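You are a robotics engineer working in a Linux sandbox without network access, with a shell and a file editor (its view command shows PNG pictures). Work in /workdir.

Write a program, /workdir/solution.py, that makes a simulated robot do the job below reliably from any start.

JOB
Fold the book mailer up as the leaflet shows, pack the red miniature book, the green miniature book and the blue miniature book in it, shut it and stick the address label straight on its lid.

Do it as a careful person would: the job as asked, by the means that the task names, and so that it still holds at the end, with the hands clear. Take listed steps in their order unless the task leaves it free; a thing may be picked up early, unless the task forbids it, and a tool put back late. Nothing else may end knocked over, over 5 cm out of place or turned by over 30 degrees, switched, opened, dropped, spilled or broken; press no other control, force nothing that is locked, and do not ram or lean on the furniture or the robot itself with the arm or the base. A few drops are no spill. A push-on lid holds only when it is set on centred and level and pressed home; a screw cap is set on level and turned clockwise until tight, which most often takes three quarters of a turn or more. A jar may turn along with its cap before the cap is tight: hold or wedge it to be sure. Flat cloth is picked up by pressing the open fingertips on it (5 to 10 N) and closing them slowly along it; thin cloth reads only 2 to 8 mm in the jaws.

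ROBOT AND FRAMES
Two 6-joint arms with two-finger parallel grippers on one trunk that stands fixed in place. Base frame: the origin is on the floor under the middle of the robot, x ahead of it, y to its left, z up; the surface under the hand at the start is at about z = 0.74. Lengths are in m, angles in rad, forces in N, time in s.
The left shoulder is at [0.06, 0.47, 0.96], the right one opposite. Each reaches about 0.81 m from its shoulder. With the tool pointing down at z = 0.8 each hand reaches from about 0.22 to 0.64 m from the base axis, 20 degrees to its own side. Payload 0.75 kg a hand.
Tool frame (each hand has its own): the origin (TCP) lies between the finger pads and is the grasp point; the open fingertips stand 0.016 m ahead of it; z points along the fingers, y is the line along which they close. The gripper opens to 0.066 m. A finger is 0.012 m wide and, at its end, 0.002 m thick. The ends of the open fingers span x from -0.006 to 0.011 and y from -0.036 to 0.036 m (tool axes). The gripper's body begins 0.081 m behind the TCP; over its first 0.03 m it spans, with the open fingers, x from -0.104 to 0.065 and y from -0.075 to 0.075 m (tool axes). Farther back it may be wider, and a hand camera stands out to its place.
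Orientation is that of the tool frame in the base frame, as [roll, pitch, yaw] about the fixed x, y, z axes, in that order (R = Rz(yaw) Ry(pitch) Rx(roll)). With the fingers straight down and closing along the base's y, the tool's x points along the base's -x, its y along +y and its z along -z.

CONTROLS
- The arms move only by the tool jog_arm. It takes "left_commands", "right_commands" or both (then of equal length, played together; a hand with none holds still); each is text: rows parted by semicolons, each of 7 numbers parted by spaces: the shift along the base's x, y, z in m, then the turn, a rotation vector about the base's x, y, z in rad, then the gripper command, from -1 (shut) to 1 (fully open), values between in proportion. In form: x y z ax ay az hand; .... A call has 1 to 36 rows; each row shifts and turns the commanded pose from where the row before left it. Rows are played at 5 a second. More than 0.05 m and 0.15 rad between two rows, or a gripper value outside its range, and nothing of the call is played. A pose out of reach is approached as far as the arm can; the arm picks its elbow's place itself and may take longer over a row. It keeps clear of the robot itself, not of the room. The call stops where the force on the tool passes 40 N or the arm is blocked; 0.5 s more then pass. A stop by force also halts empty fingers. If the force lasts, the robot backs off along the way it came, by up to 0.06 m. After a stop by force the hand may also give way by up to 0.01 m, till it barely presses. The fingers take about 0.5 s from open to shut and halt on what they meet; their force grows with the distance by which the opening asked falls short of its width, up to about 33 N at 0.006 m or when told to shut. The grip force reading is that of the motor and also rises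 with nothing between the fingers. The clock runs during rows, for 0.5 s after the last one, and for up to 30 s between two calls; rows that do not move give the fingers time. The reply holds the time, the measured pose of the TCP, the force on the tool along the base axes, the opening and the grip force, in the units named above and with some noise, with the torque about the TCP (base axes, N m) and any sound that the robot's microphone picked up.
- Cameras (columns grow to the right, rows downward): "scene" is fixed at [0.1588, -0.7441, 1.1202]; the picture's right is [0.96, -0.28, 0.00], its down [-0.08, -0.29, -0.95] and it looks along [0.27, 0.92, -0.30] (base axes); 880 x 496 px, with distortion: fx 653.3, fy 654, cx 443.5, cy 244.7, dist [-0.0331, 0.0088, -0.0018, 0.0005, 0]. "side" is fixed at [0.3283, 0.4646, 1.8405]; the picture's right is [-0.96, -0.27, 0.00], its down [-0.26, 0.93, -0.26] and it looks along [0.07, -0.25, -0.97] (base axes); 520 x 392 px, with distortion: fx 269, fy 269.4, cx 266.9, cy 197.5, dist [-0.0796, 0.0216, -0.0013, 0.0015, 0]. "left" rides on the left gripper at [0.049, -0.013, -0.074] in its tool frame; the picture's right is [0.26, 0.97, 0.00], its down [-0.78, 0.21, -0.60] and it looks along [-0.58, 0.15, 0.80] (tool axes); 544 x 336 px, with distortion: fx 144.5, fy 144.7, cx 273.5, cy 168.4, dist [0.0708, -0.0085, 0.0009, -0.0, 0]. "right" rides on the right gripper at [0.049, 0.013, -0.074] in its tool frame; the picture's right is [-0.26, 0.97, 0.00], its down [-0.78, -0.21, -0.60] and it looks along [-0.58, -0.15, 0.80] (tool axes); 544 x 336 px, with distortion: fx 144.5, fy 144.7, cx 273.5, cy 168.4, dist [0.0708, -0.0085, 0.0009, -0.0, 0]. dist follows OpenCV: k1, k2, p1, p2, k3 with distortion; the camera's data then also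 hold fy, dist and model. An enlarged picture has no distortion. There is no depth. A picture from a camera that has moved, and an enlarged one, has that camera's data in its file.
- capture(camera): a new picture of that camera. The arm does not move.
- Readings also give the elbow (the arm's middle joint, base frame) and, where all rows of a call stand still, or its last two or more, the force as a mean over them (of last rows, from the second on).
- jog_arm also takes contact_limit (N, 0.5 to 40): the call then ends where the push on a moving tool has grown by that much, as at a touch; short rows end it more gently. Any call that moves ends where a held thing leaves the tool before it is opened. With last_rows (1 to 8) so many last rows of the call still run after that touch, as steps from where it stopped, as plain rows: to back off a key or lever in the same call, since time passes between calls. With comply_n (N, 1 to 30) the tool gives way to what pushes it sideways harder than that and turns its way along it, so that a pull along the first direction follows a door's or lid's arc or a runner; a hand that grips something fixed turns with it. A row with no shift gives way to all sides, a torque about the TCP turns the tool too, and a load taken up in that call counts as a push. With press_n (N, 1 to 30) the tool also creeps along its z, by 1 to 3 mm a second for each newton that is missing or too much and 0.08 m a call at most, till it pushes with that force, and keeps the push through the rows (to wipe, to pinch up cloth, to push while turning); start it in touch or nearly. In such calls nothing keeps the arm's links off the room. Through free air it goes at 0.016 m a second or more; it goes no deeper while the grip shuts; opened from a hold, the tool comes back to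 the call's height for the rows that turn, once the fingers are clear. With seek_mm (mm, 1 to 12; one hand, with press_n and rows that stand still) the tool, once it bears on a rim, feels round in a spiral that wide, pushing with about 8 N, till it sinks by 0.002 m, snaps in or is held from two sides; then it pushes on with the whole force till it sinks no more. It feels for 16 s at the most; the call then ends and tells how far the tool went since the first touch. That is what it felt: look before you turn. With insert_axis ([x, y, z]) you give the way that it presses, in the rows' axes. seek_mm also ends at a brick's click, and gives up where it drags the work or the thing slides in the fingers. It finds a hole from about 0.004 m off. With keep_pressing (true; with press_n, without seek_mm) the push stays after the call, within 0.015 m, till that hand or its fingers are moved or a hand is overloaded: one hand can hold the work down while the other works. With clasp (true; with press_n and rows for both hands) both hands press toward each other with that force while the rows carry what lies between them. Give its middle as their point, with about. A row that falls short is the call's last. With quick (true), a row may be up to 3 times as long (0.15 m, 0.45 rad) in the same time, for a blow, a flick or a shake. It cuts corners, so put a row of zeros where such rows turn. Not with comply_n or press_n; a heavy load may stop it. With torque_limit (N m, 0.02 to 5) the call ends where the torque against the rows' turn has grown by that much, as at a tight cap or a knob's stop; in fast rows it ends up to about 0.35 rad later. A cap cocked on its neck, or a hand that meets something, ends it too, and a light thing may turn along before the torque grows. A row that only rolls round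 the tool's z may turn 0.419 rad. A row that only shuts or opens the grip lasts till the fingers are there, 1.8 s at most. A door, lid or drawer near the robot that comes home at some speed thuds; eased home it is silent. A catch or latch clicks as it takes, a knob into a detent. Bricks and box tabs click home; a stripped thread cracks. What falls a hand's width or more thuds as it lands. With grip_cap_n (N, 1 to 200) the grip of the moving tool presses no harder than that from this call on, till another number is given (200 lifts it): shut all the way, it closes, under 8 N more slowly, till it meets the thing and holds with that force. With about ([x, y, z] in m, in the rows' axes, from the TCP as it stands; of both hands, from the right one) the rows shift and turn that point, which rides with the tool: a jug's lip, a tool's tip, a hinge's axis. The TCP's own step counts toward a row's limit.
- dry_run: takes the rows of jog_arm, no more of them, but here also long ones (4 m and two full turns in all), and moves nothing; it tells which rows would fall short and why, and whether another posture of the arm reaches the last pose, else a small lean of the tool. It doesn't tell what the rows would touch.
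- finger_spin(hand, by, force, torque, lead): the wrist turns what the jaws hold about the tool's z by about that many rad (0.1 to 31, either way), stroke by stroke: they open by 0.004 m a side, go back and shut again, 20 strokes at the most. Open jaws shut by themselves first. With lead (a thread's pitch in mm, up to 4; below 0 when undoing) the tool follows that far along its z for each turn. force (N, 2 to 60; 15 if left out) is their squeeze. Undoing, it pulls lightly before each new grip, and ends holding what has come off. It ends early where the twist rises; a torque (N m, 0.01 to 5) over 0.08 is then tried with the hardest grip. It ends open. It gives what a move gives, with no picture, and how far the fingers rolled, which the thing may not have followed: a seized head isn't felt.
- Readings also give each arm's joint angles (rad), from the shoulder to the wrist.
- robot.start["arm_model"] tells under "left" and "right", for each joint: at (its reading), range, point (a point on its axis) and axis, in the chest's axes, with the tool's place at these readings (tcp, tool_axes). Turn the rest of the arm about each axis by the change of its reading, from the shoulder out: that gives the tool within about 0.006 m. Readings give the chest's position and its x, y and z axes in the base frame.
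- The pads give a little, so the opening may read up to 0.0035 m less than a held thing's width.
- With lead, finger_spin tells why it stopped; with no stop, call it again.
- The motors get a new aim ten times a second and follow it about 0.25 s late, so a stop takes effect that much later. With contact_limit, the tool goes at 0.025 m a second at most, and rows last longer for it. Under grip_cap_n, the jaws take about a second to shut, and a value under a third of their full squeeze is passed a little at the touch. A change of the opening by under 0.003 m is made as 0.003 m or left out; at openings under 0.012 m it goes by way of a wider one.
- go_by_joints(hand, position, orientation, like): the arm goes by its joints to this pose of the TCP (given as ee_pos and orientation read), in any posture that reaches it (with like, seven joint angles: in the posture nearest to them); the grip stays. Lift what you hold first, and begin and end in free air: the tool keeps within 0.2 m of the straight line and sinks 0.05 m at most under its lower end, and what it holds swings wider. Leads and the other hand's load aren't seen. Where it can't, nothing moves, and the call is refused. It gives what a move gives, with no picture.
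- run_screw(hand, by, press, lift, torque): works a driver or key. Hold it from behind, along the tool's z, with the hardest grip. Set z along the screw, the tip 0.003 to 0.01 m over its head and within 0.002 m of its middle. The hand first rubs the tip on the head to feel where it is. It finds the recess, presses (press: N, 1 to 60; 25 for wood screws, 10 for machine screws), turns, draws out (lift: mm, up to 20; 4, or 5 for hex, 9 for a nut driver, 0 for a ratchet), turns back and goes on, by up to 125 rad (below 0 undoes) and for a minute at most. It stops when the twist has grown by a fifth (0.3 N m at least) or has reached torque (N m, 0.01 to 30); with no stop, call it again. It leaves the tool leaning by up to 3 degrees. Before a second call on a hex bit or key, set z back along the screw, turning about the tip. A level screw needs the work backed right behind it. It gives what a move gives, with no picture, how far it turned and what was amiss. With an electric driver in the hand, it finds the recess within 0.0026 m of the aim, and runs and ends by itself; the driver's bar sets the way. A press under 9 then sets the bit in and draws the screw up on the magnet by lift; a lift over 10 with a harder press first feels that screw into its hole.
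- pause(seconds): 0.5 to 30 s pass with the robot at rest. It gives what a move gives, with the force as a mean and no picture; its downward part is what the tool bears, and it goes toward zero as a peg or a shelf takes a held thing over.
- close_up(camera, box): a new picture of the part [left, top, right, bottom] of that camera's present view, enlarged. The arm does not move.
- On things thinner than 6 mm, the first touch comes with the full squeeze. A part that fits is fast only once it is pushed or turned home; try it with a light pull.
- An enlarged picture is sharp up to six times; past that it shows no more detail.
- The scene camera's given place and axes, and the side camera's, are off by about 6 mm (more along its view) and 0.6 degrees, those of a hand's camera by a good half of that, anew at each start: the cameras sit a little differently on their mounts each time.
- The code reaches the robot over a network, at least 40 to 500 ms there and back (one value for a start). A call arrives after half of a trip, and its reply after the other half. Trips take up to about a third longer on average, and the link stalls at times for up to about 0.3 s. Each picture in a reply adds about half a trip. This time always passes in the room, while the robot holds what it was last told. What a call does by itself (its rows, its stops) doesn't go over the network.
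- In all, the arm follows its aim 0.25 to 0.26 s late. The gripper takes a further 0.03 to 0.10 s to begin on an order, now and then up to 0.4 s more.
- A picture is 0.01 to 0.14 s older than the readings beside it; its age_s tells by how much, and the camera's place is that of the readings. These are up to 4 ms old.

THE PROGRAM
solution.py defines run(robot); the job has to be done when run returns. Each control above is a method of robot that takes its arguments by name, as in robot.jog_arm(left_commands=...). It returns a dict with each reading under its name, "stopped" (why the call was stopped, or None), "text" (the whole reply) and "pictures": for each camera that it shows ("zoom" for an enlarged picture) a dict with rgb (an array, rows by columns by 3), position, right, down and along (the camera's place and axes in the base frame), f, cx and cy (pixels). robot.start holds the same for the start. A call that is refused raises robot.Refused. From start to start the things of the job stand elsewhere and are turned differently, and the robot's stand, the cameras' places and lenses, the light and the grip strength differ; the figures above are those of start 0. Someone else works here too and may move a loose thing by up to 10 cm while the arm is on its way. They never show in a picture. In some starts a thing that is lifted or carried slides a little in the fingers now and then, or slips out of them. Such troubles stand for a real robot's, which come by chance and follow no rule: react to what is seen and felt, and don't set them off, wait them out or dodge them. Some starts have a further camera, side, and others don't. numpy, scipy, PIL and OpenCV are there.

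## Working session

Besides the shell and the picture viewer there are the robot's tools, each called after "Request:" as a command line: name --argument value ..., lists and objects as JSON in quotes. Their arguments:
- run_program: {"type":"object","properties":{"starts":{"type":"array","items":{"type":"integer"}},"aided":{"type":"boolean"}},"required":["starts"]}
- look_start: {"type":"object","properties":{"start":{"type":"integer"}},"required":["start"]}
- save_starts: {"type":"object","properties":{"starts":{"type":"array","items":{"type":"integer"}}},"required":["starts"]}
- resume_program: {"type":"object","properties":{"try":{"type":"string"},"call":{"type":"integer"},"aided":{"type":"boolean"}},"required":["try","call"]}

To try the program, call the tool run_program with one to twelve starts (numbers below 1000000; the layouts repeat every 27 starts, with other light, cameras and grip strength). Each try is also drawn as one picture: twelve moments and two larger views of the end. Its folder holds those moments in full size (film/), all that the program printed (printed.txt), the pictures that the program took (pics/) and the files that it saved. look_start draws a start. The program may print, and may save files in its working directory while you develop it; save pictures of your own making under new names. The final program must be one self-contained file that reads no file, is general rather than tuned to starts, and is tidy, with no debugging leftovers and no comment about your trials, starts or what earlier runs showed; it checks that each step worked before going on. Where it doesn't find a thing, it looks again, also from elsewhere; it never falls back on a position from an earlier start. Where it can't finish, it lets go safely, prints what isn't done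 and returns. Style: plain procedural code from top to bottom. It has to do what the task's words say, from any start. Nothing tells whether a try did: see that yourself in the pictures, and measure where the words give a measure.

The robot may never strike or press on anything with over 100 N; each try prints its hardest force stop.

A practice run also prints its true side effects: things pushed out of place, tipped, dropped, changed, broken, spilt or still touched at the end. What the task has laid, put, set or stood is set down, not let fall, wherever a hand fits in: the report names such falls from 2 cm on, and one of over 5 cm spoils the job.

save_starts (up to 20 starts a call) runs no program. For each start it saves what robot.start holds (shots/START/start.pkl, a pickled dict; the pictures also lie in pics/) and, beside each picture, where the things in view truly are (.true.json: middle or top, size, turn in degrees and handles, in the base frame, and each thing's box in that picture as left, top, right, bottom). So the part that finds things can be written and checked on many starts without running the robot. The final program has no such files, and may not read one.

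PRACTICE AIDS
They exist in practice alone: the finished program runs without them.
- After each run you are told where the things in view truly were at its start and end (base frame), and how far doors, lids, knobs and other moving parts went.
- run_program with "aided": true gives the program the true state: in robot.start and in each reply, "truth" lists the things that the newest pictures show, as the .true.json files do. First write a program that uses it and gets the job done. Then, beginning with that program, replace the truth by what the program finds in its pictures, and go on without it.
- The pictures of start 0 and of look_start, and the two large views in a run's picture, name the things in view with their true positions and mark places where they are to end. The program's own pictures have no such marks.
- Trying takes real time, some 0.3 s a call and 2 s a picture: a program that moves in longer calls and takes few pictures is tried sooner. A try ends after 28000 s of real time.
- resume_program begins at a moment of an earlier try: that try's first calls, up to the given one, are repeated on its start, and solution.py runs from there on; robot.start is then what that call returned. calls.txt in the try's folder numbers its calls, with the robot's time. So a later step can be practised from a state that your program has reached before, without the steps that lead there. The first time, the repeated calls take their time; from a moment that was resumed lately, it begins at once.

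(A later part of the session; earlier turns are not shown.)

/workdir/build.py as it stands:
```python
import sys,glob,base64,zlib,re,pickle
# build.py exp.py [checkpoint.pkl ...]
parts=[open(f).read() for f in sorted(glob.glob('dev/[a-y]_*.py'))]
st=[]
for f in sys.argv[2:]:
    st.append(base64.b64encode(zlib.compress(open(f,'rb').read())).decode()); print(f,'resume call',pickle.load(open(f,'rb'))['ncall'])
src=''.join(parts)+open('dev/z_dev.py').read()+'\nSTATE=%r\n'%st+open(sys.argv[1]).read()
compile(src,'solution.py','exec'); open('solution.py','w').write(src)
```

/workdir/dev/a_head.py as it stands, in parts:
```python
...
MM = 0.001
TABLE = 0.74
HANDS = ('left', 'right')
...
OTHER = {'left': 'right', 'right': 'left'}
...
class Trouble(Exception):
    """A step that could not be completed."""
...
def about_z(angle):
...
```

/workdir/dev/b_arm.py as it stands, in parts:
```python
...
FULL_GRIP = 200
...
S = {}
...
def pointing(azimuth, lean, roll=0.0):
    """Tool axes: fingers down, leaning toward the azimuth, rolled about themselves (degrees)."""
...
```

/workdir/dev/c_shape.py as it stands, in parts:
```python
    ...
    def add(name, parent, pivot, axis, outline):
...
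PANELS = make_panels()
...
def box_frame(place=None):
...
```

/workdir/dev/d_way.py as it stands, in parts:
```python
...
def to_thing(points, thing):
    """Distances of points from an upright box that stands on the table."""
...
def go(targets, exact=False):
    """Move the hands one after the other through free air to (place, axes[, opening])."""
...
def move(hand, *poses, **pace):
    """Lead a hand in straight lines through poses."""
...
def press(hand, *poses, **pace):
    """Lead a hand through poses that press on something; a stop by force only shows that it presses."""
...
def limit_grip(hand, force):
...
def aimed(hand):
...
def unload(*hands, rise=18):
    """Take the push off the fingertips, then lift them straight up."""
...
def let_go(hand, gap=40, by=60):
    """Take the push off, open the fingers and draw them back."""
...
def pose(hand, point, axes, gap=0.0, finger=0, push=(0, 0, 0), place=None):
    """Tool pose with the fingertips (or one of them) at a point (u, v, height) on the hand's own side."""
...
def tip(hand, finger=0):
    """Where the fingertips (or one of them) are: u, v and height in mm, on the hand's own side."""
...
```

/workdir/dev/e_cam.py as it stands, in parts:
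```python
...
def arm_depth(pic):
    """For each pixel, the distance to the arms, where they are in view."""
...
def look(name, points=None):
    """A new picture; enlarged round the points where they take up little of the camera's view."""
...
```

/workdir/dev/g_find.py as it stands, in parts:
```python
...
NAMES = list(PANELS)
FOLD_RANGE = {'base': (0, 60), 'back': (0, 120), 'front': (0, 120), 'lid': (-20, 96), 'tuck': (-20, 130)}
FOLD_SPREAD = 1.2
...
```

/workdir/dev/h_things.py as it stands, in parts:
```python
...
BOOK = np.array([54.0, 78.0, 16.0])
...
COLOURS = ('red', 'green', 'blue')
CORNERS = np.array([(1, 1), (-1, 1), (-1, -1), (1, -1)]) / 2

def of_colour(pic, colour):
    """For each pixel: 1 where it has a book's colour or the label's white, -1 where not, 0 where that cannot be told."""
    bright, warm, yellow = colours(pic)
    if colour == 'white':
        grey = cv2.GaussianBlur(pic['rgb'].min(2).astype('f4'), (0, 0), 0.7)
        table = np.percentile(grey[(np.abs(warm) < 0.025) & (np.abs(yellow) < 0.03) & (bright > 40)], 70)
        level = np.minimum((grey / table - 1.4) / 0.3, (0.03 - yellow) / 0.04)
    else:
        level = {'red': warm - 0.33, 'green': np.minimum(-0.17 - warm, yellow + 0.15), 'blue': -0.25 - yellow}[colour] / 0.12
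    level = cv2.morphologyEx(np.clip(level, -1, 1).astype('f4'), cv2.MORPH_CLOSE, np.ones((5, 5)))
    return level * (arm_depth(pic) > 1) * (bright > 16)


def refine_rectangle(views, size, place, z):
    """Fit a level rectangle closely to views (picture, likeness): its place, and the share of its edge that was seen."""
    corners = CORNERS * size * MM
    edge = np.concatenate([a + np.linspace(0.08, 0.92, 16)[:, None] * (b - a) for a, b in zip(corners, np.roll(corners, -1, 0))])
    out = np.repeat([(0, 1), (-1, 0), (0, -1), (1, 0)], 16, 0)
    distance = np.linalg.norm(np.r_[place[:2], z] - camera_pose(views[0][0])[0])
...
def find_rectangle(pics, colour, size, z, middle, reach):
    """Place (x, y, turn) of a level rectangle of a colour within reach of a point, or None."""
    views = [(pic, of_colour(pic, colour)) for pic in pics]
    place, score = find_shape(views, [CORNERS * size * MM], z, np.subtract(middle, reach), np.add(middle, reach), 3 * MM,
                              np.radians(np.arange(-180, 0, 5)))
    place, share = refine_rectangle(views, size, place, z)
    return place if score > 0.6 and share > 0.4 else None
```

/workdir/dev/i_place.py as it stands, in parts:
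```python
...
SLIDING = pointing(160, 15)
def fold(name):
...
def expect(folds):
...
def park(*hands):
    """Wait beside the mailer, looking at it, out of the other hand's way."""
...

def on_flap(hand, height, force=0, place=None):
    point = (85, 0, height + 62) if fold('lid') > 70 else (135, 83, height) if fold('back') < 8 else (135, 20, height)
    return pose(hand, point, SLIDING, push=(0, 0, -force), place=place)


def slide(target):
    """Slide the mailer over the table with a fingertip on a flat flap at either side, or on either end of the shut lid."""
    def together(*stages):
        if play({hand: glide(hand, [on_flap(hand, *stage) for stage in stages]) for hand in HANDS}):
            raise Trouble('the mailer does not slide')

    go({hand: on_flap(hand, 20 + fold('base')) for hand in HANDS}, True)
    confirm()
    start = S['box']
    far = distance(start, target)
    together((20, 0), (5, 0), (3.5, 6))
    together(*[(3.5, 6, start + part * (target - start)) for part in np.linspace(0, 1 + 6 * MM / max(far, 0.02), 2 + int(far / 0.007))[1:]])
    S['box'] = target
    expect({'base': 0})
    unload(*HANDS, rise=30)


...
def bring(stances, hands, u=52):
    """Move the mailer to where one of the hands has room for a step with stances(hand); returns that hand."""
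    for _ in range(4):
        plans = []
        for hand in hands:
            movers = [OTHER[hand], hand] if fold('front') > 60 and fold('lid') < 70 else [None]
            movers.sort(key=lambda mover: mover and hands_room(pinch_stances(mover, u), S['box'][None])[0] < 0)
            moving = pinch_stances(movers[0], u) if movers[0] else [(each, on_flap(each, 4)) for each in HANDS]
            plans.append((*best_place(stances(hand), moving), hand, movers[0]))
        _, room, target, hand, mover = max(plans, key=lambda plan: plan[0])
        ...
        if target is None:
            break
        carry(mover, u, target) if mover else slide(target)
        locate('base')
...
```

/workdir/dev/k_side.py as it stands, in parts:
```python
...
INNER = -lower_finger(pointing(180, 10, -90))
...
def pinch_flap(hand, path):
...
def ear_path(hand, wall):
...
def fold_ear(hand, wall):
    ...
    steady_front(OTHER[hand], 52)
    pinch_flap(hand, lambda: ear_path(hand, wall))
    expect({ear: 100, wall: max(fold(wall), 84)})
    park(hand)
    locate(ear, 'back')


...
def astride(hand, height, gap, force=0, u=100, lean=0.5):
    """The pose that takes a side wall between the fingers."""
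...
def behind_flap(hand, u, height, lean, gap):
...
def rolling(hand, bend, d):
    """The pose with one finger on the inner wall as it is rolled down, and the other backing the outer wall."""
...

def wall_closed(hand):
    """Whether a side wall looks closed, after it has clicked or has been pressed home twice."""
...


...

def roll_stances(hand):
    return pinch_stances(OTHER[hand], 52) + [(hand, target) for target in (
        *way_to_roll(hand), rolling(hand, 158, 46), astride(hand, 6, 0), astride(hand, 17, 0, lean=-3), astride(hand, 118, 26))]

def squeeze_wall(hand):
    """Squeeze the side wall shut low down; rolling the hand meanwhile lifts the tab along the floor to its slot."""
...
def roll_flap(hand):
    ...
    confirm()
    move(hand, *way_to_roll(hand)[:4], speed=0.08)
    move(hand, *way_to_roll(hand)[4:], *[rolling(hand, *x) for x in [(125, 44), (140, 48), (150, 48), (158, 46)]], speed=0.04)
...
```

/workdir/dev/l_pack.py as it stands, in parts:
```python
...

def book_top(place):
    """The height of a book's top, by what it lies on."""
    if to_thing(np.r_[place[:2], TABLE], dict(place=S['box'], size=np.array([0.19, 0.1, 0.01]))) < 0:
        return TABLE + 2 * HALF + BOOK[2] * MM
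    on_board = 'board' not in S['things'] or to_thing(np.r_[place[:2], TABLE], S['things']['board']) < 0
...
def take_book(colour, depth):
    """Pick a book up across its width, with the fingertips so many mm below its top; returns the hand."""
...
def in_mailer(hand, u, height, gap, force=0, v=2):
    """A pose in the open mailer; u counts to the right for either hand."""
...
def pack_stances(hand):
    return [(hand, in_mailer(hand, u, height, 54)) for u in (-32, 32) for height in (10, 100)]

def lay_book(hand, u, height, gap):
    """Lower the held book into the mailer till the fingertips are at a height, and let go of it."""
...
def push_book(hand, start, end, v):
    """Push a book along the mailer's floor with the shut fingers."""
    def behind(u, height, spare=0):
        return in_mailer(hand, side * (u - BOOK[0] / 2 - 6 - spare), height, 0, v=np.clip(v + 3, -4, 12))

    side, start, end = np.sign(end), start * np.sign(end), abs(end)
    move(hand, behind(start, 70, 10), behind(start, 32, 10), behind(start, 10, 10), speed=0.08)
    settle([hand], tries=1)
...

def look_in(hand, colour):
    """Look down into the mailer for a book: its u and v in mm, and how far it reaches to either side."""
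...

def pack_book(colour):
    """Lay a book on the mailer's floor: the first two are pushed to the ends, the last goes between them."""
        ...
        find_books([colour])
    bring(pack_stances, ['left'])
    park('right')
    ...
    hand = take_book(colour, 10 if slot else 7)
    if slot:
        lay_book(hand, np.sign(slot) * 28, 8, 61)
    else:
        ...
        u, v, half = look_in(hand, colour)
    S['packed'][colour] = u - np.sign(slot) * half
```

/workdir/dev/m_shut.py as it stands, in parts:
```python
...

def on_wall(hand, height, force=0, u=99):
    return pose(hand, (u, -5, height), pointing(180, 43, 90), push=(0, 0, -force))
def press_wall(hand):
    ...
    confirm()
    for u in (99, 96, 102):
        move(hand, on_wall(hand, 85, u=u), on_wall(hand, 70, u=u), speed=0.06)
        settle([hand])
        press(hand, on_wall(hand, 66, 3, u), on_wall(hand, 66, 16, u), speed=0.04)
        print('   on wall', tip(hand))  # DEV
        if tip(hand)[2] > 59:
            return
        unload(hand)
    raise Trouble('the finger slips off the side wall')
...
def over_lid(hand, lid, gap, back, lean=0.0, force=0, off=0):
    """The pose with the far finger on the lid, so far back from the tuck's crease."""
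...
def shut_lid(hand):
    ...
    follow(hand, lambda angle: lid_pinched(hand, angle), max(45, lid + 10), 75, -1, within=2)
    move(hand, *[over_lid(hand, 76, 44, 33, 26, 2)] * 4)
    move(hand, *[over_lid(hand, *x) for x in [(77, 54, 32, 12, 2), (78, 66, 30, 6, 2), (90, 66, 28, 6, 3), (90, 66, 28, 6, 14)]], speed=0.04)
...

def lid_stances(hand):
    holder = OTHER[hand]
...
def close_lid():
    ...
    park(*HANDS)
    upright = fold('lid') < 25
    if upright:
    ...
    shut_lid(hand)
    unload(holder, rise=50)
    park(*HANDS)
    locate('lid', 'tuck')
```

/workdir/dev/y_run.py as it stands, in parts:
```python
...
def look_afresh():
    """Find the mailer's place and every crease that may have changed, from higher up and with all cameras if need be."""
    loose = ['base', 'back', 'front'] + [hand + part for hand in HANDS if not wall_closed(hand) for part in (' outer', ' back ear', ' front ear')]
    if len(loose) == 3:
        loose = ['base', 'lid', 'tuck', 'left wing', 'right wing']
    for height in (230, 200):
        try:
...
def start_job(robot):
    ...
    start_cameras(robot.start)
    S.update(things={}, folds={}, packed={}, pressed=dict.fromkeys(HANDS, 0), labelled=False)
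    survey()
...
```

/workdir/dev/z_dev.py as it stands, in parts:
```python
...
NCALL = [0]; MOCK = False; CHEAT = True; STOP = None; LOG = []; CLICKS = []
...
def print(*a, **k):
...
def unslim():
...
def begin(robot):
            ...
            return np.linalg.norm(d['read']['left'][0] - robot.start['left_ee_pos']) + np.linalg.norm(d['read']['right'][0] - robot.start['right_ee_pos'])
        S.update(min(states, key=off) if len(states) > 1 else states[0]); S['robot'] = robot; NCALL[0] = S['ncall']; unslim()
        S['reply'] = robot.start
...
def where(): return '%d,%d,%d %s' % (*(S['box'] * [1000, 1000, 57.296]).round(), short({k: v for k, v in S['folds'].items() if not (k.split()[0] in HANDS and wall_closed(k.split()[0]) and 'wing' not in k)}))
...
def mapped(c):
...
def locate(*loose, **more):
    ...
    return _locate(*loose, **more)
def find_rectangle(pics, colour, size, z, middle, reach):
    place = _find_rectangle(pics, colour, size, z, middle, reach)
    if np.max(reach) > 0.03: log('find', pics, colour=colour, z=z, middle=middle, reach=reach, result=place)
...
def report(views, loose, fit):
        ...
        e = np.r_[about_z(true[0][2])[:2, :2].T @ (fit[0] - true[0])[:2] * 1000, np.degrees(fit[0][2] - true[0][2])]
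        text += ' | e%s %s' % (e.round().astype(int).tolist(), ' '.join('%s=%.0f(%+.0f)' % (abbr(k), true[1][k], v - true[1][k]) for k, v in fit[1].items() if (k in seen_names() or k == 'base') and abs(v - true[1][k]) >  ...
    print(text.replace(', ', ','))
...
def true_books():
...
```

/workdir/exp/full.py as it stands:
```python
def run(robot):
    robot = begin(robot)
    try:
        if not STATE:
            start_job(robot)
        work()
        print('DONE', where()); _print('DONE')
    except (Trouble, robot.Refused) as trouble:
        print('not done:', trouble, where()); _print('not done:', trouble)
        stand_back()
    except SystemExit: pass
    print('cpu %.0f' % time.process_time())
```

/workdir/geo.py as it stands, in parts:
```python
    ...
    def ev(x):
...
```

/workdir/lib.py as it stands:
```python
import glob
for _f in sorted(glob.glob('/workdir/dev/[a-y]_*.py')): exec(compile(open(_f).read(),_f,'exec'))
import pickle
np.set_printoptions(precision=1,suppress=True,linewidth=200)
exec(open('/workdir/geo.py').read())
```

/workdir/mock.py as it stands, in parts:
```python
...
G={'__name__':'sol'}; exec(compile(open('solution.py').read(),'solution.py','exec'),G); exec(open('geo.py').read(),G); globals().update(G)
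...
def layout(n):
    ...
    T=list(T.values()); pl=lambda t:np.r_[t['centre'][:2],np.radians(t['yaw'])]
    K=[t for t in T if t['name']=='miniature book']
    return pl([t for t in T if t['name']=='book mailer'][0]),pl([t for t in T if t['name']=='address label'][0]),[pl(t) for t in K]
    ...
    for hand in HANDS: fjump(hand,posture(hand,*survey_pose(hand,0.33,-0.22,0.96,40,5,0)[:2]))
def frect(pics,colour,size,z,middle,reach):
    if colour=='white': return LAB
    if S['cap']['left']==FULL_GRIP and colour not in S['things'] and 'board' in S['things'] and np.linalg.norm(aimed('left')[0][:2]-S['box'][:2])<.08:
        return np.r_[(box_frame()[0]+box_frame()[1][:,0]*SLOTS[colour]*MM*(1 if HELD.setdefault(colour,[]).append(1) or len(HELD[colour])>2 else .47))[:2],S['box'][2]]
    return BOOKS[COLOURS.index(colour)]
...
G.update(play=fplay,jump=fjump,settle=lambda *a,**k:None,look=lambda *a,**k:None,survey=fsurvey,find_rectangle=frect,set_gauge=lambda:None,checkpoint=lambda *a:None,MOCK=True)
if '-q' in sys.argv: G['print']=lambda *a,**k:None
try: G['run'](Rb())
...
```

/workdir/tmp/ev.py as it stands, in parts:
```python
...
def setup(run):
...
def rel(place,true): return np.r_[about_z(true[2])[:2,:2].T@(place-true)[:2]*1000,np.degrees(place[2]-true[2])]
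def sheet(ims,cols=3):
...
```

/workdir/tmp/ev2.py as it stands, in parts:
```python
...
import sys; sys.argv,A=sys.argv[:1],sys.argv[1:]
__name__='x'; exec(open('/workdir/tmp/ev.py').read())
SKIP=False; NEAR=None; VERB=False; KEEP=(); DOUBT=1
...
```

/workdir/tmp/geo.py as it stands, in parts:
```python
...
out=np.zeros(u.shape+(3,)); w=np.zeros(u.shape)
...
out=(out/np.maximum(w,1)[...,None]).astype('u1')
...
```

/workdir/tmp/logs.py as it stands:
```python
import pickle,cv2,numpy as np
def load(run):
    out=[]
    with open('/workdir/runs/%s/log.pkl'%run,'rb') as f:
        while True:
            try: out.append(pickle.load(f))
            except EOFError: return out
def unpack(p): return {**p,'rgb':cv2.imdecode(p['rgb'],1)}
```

View /workdir/tmp/a.png

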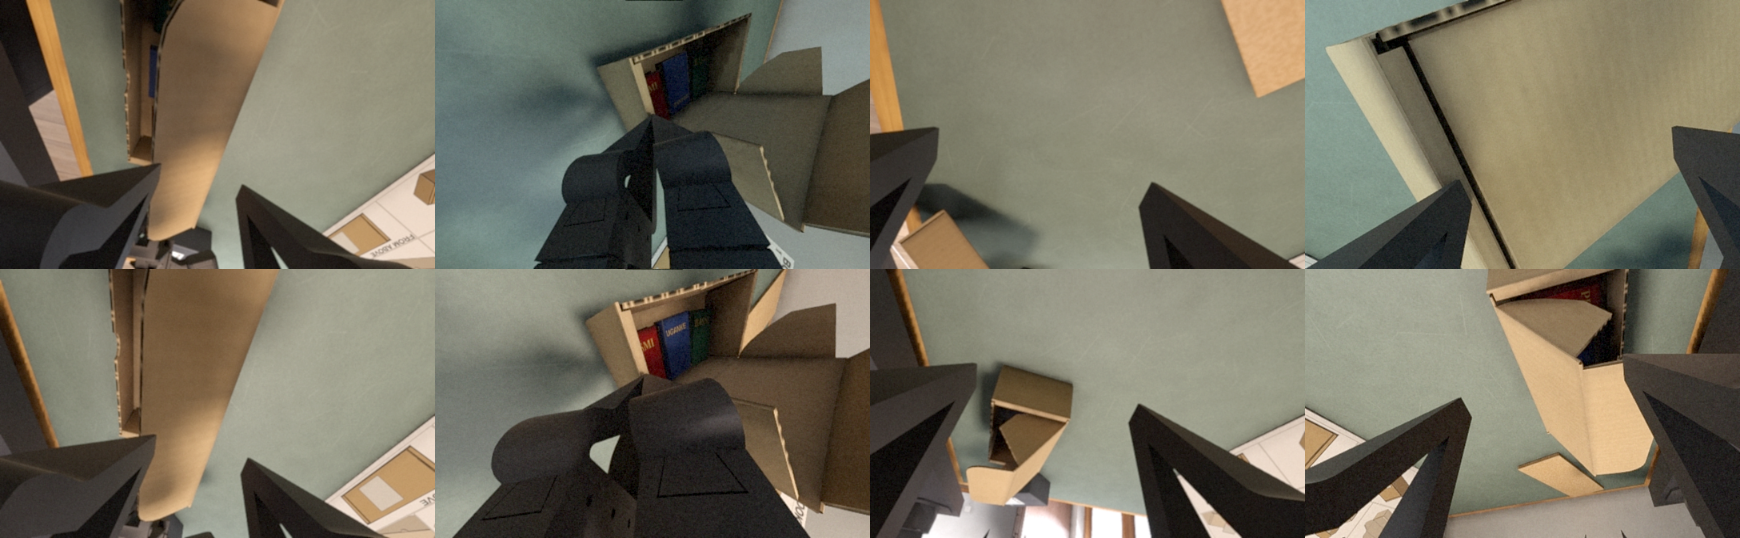

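```bash
cd /workdir && cat > tmp/ed.py <<'E'
def sub(f,a,b,n=1):
    f=f if '/' in f else __import__('glob').glob('dev/%s_*.py'%f)[0]
    s=open(f).read(); assert s.count(a)>=1,(f,a); open(f,'w').write(s.replace(a,b) if n==0 else s.replace(a,b,n))
def between(f,a,b,new):
    f=f if '/' in f else __import__('glob').glob('dev/%s_*.py'%f)[0]
    s=open(f).read(); i=s.index(a); j=s.index(b,i) if b else len(s); open(f,'w').write(s[:i]+new+s[j:])
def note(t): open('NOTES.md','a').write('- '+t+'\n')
E
python3 - <<'E'
exec(open('tmp/ed.py').read())
sub('g',"'tuck': (-20, 130)}","'tuck': (-20, 100), 'wing': (-28, 125), 'outer': (0, 95)}")
sub('g',"""    tries = [{**folds, name: angle} for angle in np.r_[folds.get(name, 0.0), np.arange(*FOLD_RANGE.get(name, (-24, 125)), 4.0)]]""".replace('-24','-48'),
"""    angles = np.arange(*FOLD_RANGE.get(name.split()[-1], (-48, 125 if name in S['swept'] else 10)), 4.0)
    tries = [{**folds, name: angle} for angle in np.r_[folds.get(name, 0.0), angles]]""")
sub('y',"packed={}, pressed","swept=set(), packed={}, pressed")
sub('y',"""    loose = ['base', 'back', 'front'] + [hand + part for hand in HANDS if not wall_closed(hand) for part in (' outer', ' back ear', ' front ear')]
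    if len(loose) == 3:
        loose = ['base', 'lid', 'tuck', 'left wing', 'right wing']
""","""    sides = [hand + part for hand in HANDS if not wall_closed(hand) for part in (' outer', ' back ear', ' front ear')]
    loose = ['base'] + ['back', 'front'] * (len(sides) == 6) + (sides or ['lid', 'tuck', 'left wing', 'right wing'])
""")
sub('k',"""    pinch_flap(hand, lambda: ear_path(hand, wall))
    expect({ear: 100, wall: max(fold(wall), 84)})
    park(hand)
    locate(ear, 'back')""","""    S['swept'].add(ear)
    pinch_flap(hand, lambda: ear_path(hand, wall))
    expect({ear: 100, wall: max(fold(wall), 84)})
    park(hand)
    locate(ear, 'back', hand + ' wing')""")
between('k','def wall_closed(','def roll_stances(','''def looks_closed(hand):
    return fold(hand + ' outer') > 78 and fold(hand + ' top') + fold(hand + ' inner') > 155


def wall_closed(hand):
    """Whether a side wall looks closed, after it has clicked or has been pressed home twice."""
    return S['pressed'][hand] >= 2 and looks_closed(hand)


def way_to_roll(hand):
    """Poses that stand the side flap up and roll it; one that is rolled already is taken by its outer wall."""
    roll = [rolling(hand, *x) for x in [(35, 20), (60, 20), (85, 26), (108, 36), (125, 44), (140, 48), (150, 48), (158, 46)]]
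    if looks_closed(hand):
        return [astride(hand, height, 30) for height in (118, 75, 40, 20)]
    if fold(hand + ' inner') > 35:
        return [pose(hand, (u, -22, height), pointing(180, 24, -90), 66, -INNER) for u, height in [(170, 115), (165, 46), (135, 48), (112, 52)]] + roll[3:]
    return [behind_flap(hand, *x) for x in [(195, 135, 8, 10), (192, 80, 8, 10), (140, 86, 12, 24)]] + roll


''')
sub('k',"*way_to_roll(hand), rolling(hand, 158, 46), astride","*way_to_roll(hand), astride")
between('k',"    move(hand, *way_to_roll(hand)[:4]",None,'''    way, clicks = way_to_roll(hand), S['clicks']
    move(hand, *way[:3], speed=0.08)
    move(hand, *way[3:], speed=0.04)
    expect({hand + ' ' + name: 90 for name in ('outer', 'top', 'inner', 'back ear', 'front ear')})
    squeeze_wall(hand)
    limit_grip(hand, 8)
    if S['clicks'] == clicks:
        press(hand, astride(hand, 19, 0, 6), astride(hand, 8, 0, 10), speed=0.02)
    press(hand, *[astride(hand, 15, 0)] * 2)
    limit_grip(hand, FULL_GRIP)
    press(hand, *[astride(hand, 15, 26)] * 3)
    move(hand, astride(hand, 17, 26), astride(hand, 78, 26), speed=0.1)
    move(hand, *[astride(hand, 78, 1, u=99.5)] * 2, astride(hand, 68, 1, u=99.5), speed=0.06)
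    press(hand, astride(hand, 65, 1, 17, 99.5), speed=0.06)
    S['pressed'][hand] += 1 + (S['clicks'] > clicks)
    unload(hand, rise=40)
    expect({'back': 90, 'lid': 0})
    park(*HANDS)
    locate(hand + ' outer', 'back')
''')
# books
sub('h',"""    level = cv2.morphologyEx(np.clip(level, -1, 1).astype('f4'), cv2.MORPH_CLOSE, np.ones((5, 5)))
    return level * (arm_depth(pic) > 1) * (bright > 16)
""","""    level = cv2.morphologyEx(np.clip(level, -1, 1).astype('f4'), cv2.MORPH_CLOSE, np.ones((5, 5)))
    if colour == 'white':
        return level * (arm_depth(pic) > 1)
    patches = cv2.morphologyEx(cv2.morphologyEx((level > 0.3).astype('u1'), cv2.MORPH_OPEN, np.ones((3, 3))), cv2.MORPH_CLOSE, np.ones((13, 13)))
    for outline in cv2.findContours(patches, cv2.RETR_EXTERNAL, cv2.CHAIN_APPROX_SIMPLE)[0]:
        cv2.fillConvexPoly(patches, cv2.convexHull(outline), 1)
    level = np.where(cv2.erode(patches, np.ones((3, 3))), np.maximum(level, 0.7), level)
    return np.where((arm_depth(pic) > 1) & (bright > 24), level, np.maximum(level, 0))
""")
sub('h',"def find_rectangle(pics, colour, size, z, middle, reach):","def find_rectangle(pics, colour, size, z, middle, reach, yaws=ANY_TURN):")
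sub('h',"""3 * MM,
                              np.radians(np.arange(-180, 0, 5)))""","3 * MM, yaws)")
sub('h',"CORNERS = np.array","ANY_TURN = np.radians(np.arange(-180, 0, 5))\nCORNERS = np.array")
sub('z',"""def find_rectangle(pics, colour, size, z, middle, reach):
    place = _find_rectangle(pics, colour, size, z, middle, reach)""","""def find_rectangle(pics, colour, size, z, middle, reach, *yaws):
    place = _find_rectangle(pics, colour, size, z, middle, reach, *yaws)""")
sub('./mock.py',"def frect(pics,colour,size,z,middle,reach):","def frect(pics,colour,size,z,middle,reach,*yaws):")
sub('./mock.py',"np.linalg.norm(aimed('left')[0][:2]-S['box'][:2])<.08","yaws")
sub('./mock.py',"len(HELD[colour])>2","len(HELD[colour])>1")
between('l','def look_in(','def pack_book(','''def look_in(hand, colour, u):
    """Look down into the mailer for a book near u: its u and v in mm, and how far it reaches to either side."""
    move(hand, in_mailer(hand, u / 2, 80, S['grip'][hand] / MM), in_mailer(hand, u / 2, 100, 66, v=-22), speed=0.15)
    locate(untouched=True)
    o, B = box_frame()
    place = find_rectangle([look(hand)], colour, BOOK[:2], book_top(S['box']), (o + u * MM * B[:, 0])[:2], 0.04,
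                           S['box'][2] + np.radians(np.arange(-24, 25, 4)))
    if place is None:
        raise Trouble('the %s book is not in its place' % colour)
    u, v, _ = (np.r_[place[:2], 0] - o) @ B / MM
    skew = place[2] - S['box'][2]
    print('   book', colour, np.round([u, v, (np.degrees(skew) + 90) % 180 - 90], 1), true_books())  # DEV
    return u, v, np.abs([np.cos(skew), np.sin(skew)]) @ BOOK[:2] / 2


''')
between('l',"    if slot:\n        lay_book","    S['packed'][colour]",'''    u = np.sign(slot) * 28 if slot else np.clip(np.mean(list(S['packed'].values())), -6, 6)
    lay_book(hand, u, *((8, 61) if slot else (18, 58)))
    u, v, half = look_in(hand, colour, u)
    aim = slot
    for _ in range(3 if slot else 0):
        short = min(abs(slot), 88 - half) - u * np.sign(slot)
        if short < 2:
            break
        aim = slot if abs(u) < 45 else aim + np.sign(slot) * short
        push_book(hand, u, aim, v)
        u, v, half = look_in(hand, colour, slot)
''')
sub('l',"for u in (-32, 32) for height in (10, 100)]","for u in (-32, 32) for height in (10, 100)] + [\n        (hand, in_mailer(hand, u, 100, 66, v=-22)) for u in (-30, 30)]")
sub('l',"move(hand, behind(start, 70, 10),","move(hand, behind(start, 85, 10),")
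# lid
sub('m',"def on_wall(hand, height, force=0, u=99):","def on_wall(hand, height, force=0, u=101):")
sub('m',"for u in (99, 96, 102):","for u in (101, 98, 104):")
sub('m',"on_wall(hand, 66, 16, u)","on_wall(hand, 66, 12, u)")
sub('m',"        if tip(hand)[2] > 59:\n            return\n        unload(hand)","        if tip(hand)[2] > 61:\n            return\n        let_go(hand, 0, 30)")
between('m',"    move(hand, *[over_lid(hand, 76, 44, 33, 26, 2)] * 4)","def lid_stances",'''    press(hand, *[over_lid(hand, *x) for x in [(75, 37, 33, 19, 2), (76, 44, 33, 12, 2), (76, 44, 33, 12, 2), (77, 54, 32, 8, 2)]], spin=0.25)
    move(hand, over_lid(hand, 78, 66, 30, 6, 2), over_lid(hand, 90, 66, 28, 6, 3), speed=0.04)
    press(hand, *[over_lid(hand, 90, 66, 28, 6, 14)] * 2)
    expect({'lid': 90, 'tuck': 90})


''')
sub('m',"    unload(holder, rise=50)\n    park(*HANDS)\n    locate('lid', 'tuck')","    let_go(holder, 0, 50)\n    unload(hand, rise=50)\n    park(*HANDS)\n    locate('lid', 'tuck')")
sub('m',"upright = fold('lid') < 25","upright = fold('lid') < 20")
sub('i',"and fold('lid') < 70 else [None]","and fold('lid') < 20 else [None]")
between('i',"def on_flap(","def slide(",'''def on_flap(hand, height, force=0, place=None):
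    if fold('lid') >= 20:
        return pose(hand, (100.5, -20, height + 62.5), pointing(180, 30, 90), push=(0, 0, -force), place=place)
    return pose(hand, (135, 83 if fold('back') < 8 else 20, height), SLIDING, push=(0, 0, -force), place=place)


''')
sub('i',"on a flat flap at either side, or on either end of the shut lid.","at either side, on a flat flap or on the top of a side wall.")
note("run088 fixes: ears' search range gated by S['swept']; book mask hull + look from v=-22; lid: open fingers while un-leaning (near finger hit rim), holder 12N at u=101 withdraws along its axis while worker presses lid (tip got stuck in strip). tmp/ed.py = edit helpers sub/between/note")
E
cat > tmp/bk.py <<'E'
import sys; sys.argv,A=sys.argv[:1],sys.argv[1:]
__name__='x'; exec(open('/workdir/tmp/ev.py').read())
for run in A:
    L=setup(run); last=None; out=[]
    for e in L:
        if e['kind']!='find' or e['colour']=='white': continue
        S.update(box=e['box'],folds=e['folds'],load=e['load'],things=e['things']); pics=[unpack(p) for p in e['pics']]
        inside=np.allclose(e['middle'],e['box'][:2]); T=[np.r_[mapped(t['centre'])[:2],np.radians(t['yaw'])-S['gauge'][1][2]+S['gauge'][0][2]] for t in e['others'] if t['name']=='miniature book']
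        p=_find_rectangle(pics,e['colour'],BOOK[:2],e['z'],e['middle'],e['reach'],*([S['box'][2]+np.radians(np.arange(-24,25,4))] if inside else []))
        if p is None or not T: out.append(e['colour'][0]+'None'); continue
        t=min(T,key=lambda t:np.linalg.norm(t[:2]-p[:2])); r=rel(p,t); r[2]=(r[2]+90)%180-90
        out.append(e['colour'][0]+'*'*inside+str(r.round().astype(int).tolist()).replace(' ',''))
        if len(out)>12: break
    print(run,*out)
E
OMP_NUM_THREADS=1 python3 tmp/bk.py 088_start7 088_start2 088_start1 088_start9 2>&1 | tail -8
```

```text
088_start7 r[-3,0,-1] g[-2,-1,1] b[-2,-2,-1] r[1,-1,0] r*[1,-1,0] r*[2,-1,0] r*[2,-1,-1] g[1,-1,0] g*[1,-1,1] g*[-1,-12,-2] g[-84,63,38] gNone g[-84,62,37]
088_start2 r[4,-1,1] g[5,-1,0] b[4,-4,1] r[1,1,1] r*[2,0,1] r*[4,-1,0] r*[3,0,-1] r*[4,0,-2] g[1,1,0] g*[-2,3,0] g*[2,5,-2] g[-117,-268,59] gNone g[-119,-265,59]
088_start1 r[3,1,-1] g[4,0,-1] b[2,-3,1] r[1,-1,0] r*[2,-1,-1] r*[2,-1,0] r*[2,-1,0] g[1,-1,-1] g*[0,-1,1] g*[0,-7,3] b[1,-1,-1] b*[1,-1,0]
088_start9 r[-2,1,0] g[-2,-1,3] b[-2,-2,0] r[2,0,0] r*[2,-2,-1] r*[3,-1,-1] r*[2,0,0] g[2,0,0] g*[2,-19,1] g*[0,-7,1] gNone b[0,2,0] b*[0,0,0]
```

```bash
cd /workdir && cat > tmp/bk2.py <<'E'
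import sys; sys.argv,A=sys.argv[:1],sys.argv[1:]
__name__='x'; exec(open('/workdir/tmp/ev.py').read())
ims=[]
for run,idx in [('088_start9',[2,4]),('088_start7',[3,4])]:
    L=setup(run); F=[e for e in L if e['kind']=='find' and e['colour']=='green']
    for e in [F[i] for i in idx]:
        S.update(box=e['box'],folds=e['folds'],load=e['load'],things=e['things']); pic=unpack(e['pics'][-1])
        im=np.clip(pic['rgb'][...,::-1].astype(float)**.7*5.5,0,255).astype('u1'); l=of_colour(pic,'green')
        ims+=[cv2.resize(x,(408,252)) for x in (im,cv2.cvtColor((l*127+128).astype('u1'),8))]
sheet(ims,4)
E
python3 tmp/bk2.py
```

```text
(no output)
```

View /workdir/tmp/a.png

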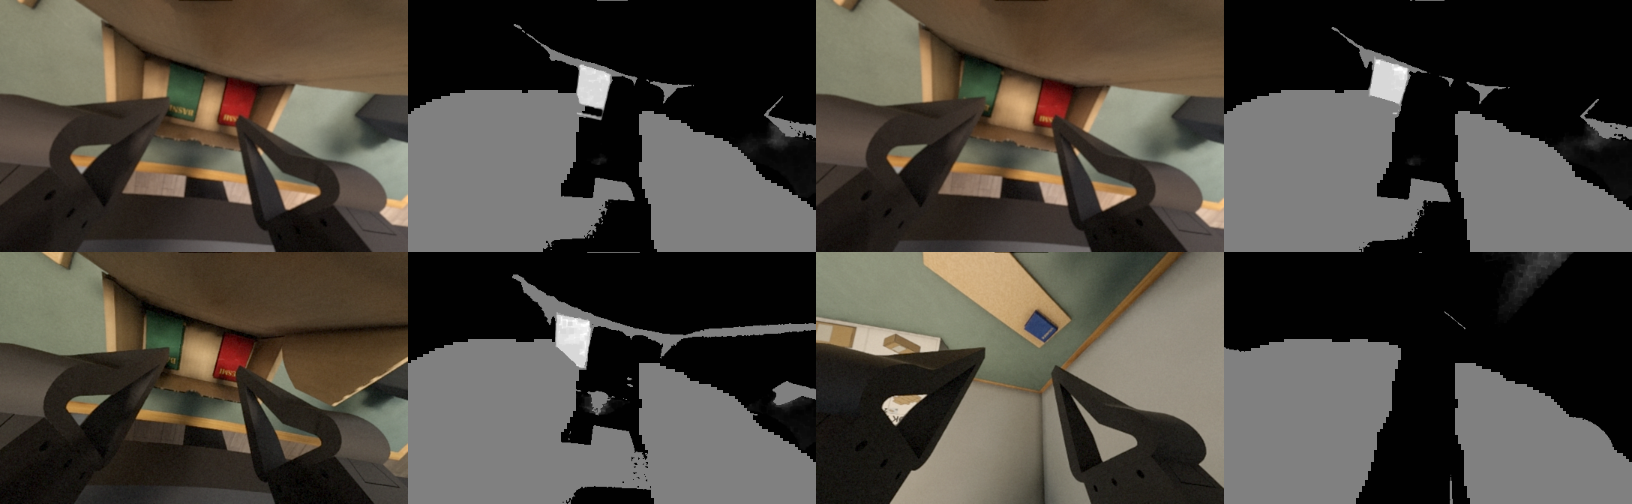

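```bash
cd /workdir && python3 - <<'E'
exec(open('tmp/ed.py').read())
sub('h',"cv2.morphologyEx(cv2.morphologyEx((level > 0.3).astype('u1'), cv2.MORPH_OPEN, np.ones((3, 3))), cv2.MORPH_CLOSE, np.ones((13, 13)))","cv2.morphologyEx(((level > 0.1) & (bright > 16)).astype('u1'), cv2.MORPH_CLOSE, np.ones((13, 13)))")
sub('l',"np.clip(v + 3, -4, 12)","np.clip(v + 3, -1, 11)")
sub('l','''def book_top(place):
    """The height of a book's top, by what it lies on."""
    if to_thing(np.r_[place[:2], TABLE], dict(place=S['box'], size=np.array([0.19, 0.1, 0.01]))) < 0:
''','''def lies_inside(place):
    return to_thing(np.r_[place[:2], TABLE], dict(place=S['box'], size=np.array([0.17, 0.07, 0.01]))) < 0


def across_mailer(place):
    """A place's u and v on the mailer, in mm."""
    return (place - S['box'])[:2] @ about_z(S['box'][2])[:2, :2] / MM


def book_top(place):
    """The height of a book's top, by what it lies on."""
    if lies_inside(place):
''')
between('l',"    o, B = box_frame()\n    place = find_rectangle([look(hand)]","    skew = place[2]",'''    o, B = box_frame()
    pics, top = [look(hand)], book_top(S['box'])
    place = find_rectangle(pics, colour, BOOK[:2], top, (o + u * MM * B[:, 0])[:2], 0.04, S['box'][2] + np.radians(np.arange(-24, 25, 4)))
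    if place is None:
        place = find_rectangle(pics, colour, BOOK[:2], top, o[:2], 0.08, ANY_TURN)
    if place is None or not lies_inside(place):
        raise Trouble('the %s book is not in the mailer' % colour)
    u, v = across_mailer(place)
''')
between('l',"    bring(pack_stances, ['left'])","    u, v, half = look_in(hand, colour, u)",'''    hand, inside = 'left', lies_inside(S['things'][colour]['place'])
    if inside:
        u = across_mailer(S['things'].pop(colour)['place'])[0]
    else:
        u = np.sign(slot) * 28 if slot else np.clip(np.mean(list(S['packed'].values())), -6, 6)
    bring(pack_stances, [hand])
    park(OTHER[hand])
    if hand in S['pinch']:
        let_go(hand)
    if inside:
        go({hand: in_mailer(hand, 0, 100, 66)})
    else:
        hand = take_book(colour, 10 if slot else 7)
        lay_book(hand, u, *((8, 61) if slot else (18, 58)))
''')
sub('l',"        if short < 2:\n","        if short < 2 or half > 38:\n")
sub('l',"in_mailer(hand, u / 2, 80, S['grip'][hand] / MM), in_mailer(hand, u / 2, 100, 66, v=-22)","in_mailer(hand, u / 3, 85, S['grip'][hand] / MM), in_mailer(hand, u / 3, 100, 66, v=-22)")
sub('l',"for u in (-30, 30)]","for u in (-20, 20)]")
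E
OMP_NUM_THREADS=1 python3 tmp/bk.py 088_start7 088_start9 2>&1 | tail -8
python3 - <<'E'
s=open('/workdir/mock.py').read()
s=s.replace("if '-q' in sys.argv","""if '-r' in sys.argv:
    _rf=G['raise_flap']
    def rf(h): _rf(h); G['expect']({h+' outer':70,h+' top':45,h+' inner':45} if h=='right' else {h+' outer':90,h+' top':90,h+' inner':90})
    G['raise_flap']=rf
if '-q' in sys.argv""")
open('/workdir/mock.py','w').write(s)
E
python3 build.py exp/full.py && export OMP_NUM_THREADS=1 && (python3 mock.py 0 -c -r > tmp/m3.txt 2>&1 & python3 mock.py 9 -c > tmp/m7.txt 2>&1; wait; cat tmp/m3.txt tmp/m7.txt | grep -v "^>>\|plan\|squeezed\|grip\|  book" | cut -c1-130 | head -40)
```

```text
088_start7 r[-3,0,-1] g[-2,-1,1] b[-2,-2,-1] r[1,-1,0] r*[1,-1,0] r*[2,-1,0] r*[2,-1,-1] g[1,-1,0] g*[1,-1,0] g*[-1,-12,-2] g[-84,63,38] gNone g[-84,62,37]
088_start9 r[-2,1,0] g[-2,-1,3] b[-2,-2,0] r[2,0,0] r*[2,-2,-1] r*[3,-1,-1] r*[2,0,0] g[2,0,0] g*[2,-2,-1] g*[0,-7,0] g*[0,-7,1] b[0,2,0] b*[0,1,0]
   on wall [101.  -5.  66.]
      259 take_label:2083 6 table right 1 finger-feeder
      260 take_label:2086 9 table right 0 finger-feeder
DONE 370,100,-90 B90 F90 LW90 L90 RW90 T90
DONE
cpu 42
time 738.5999999999987
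   on wall [101.  -5.  66.]
      266 take_label:2083 6 table right 1 finger-feeder
      267 take_label:2086 9 table right 0 finger-feeder
DONE 370,100,-90 B90 F90 LW90 L90 RW90 T90
DONE
cpu 54
time 745.3999999999987
```

```bash
cd /workdir && python3 - <<'E'
exec(open('tmp/ed.py').read())
sub('z',"S['robot'] = robot; NCALL[0] = S['ncall']; unslim()","S['robot'] = robot; NCALL[0] = S['ncall']; unslim(); S.setdefault('swept', set(PANELS))")
sub('z',"and abs(v - true[1][k]) > 6))","and abs(v - true[1][k]) > (14 if k.split()[0] in HANDS and wall_closed(k.split()[0]) and 'wing' not in k else 6)))")
E
python3 build.py exp/full.py
```

```text
(no output)
```

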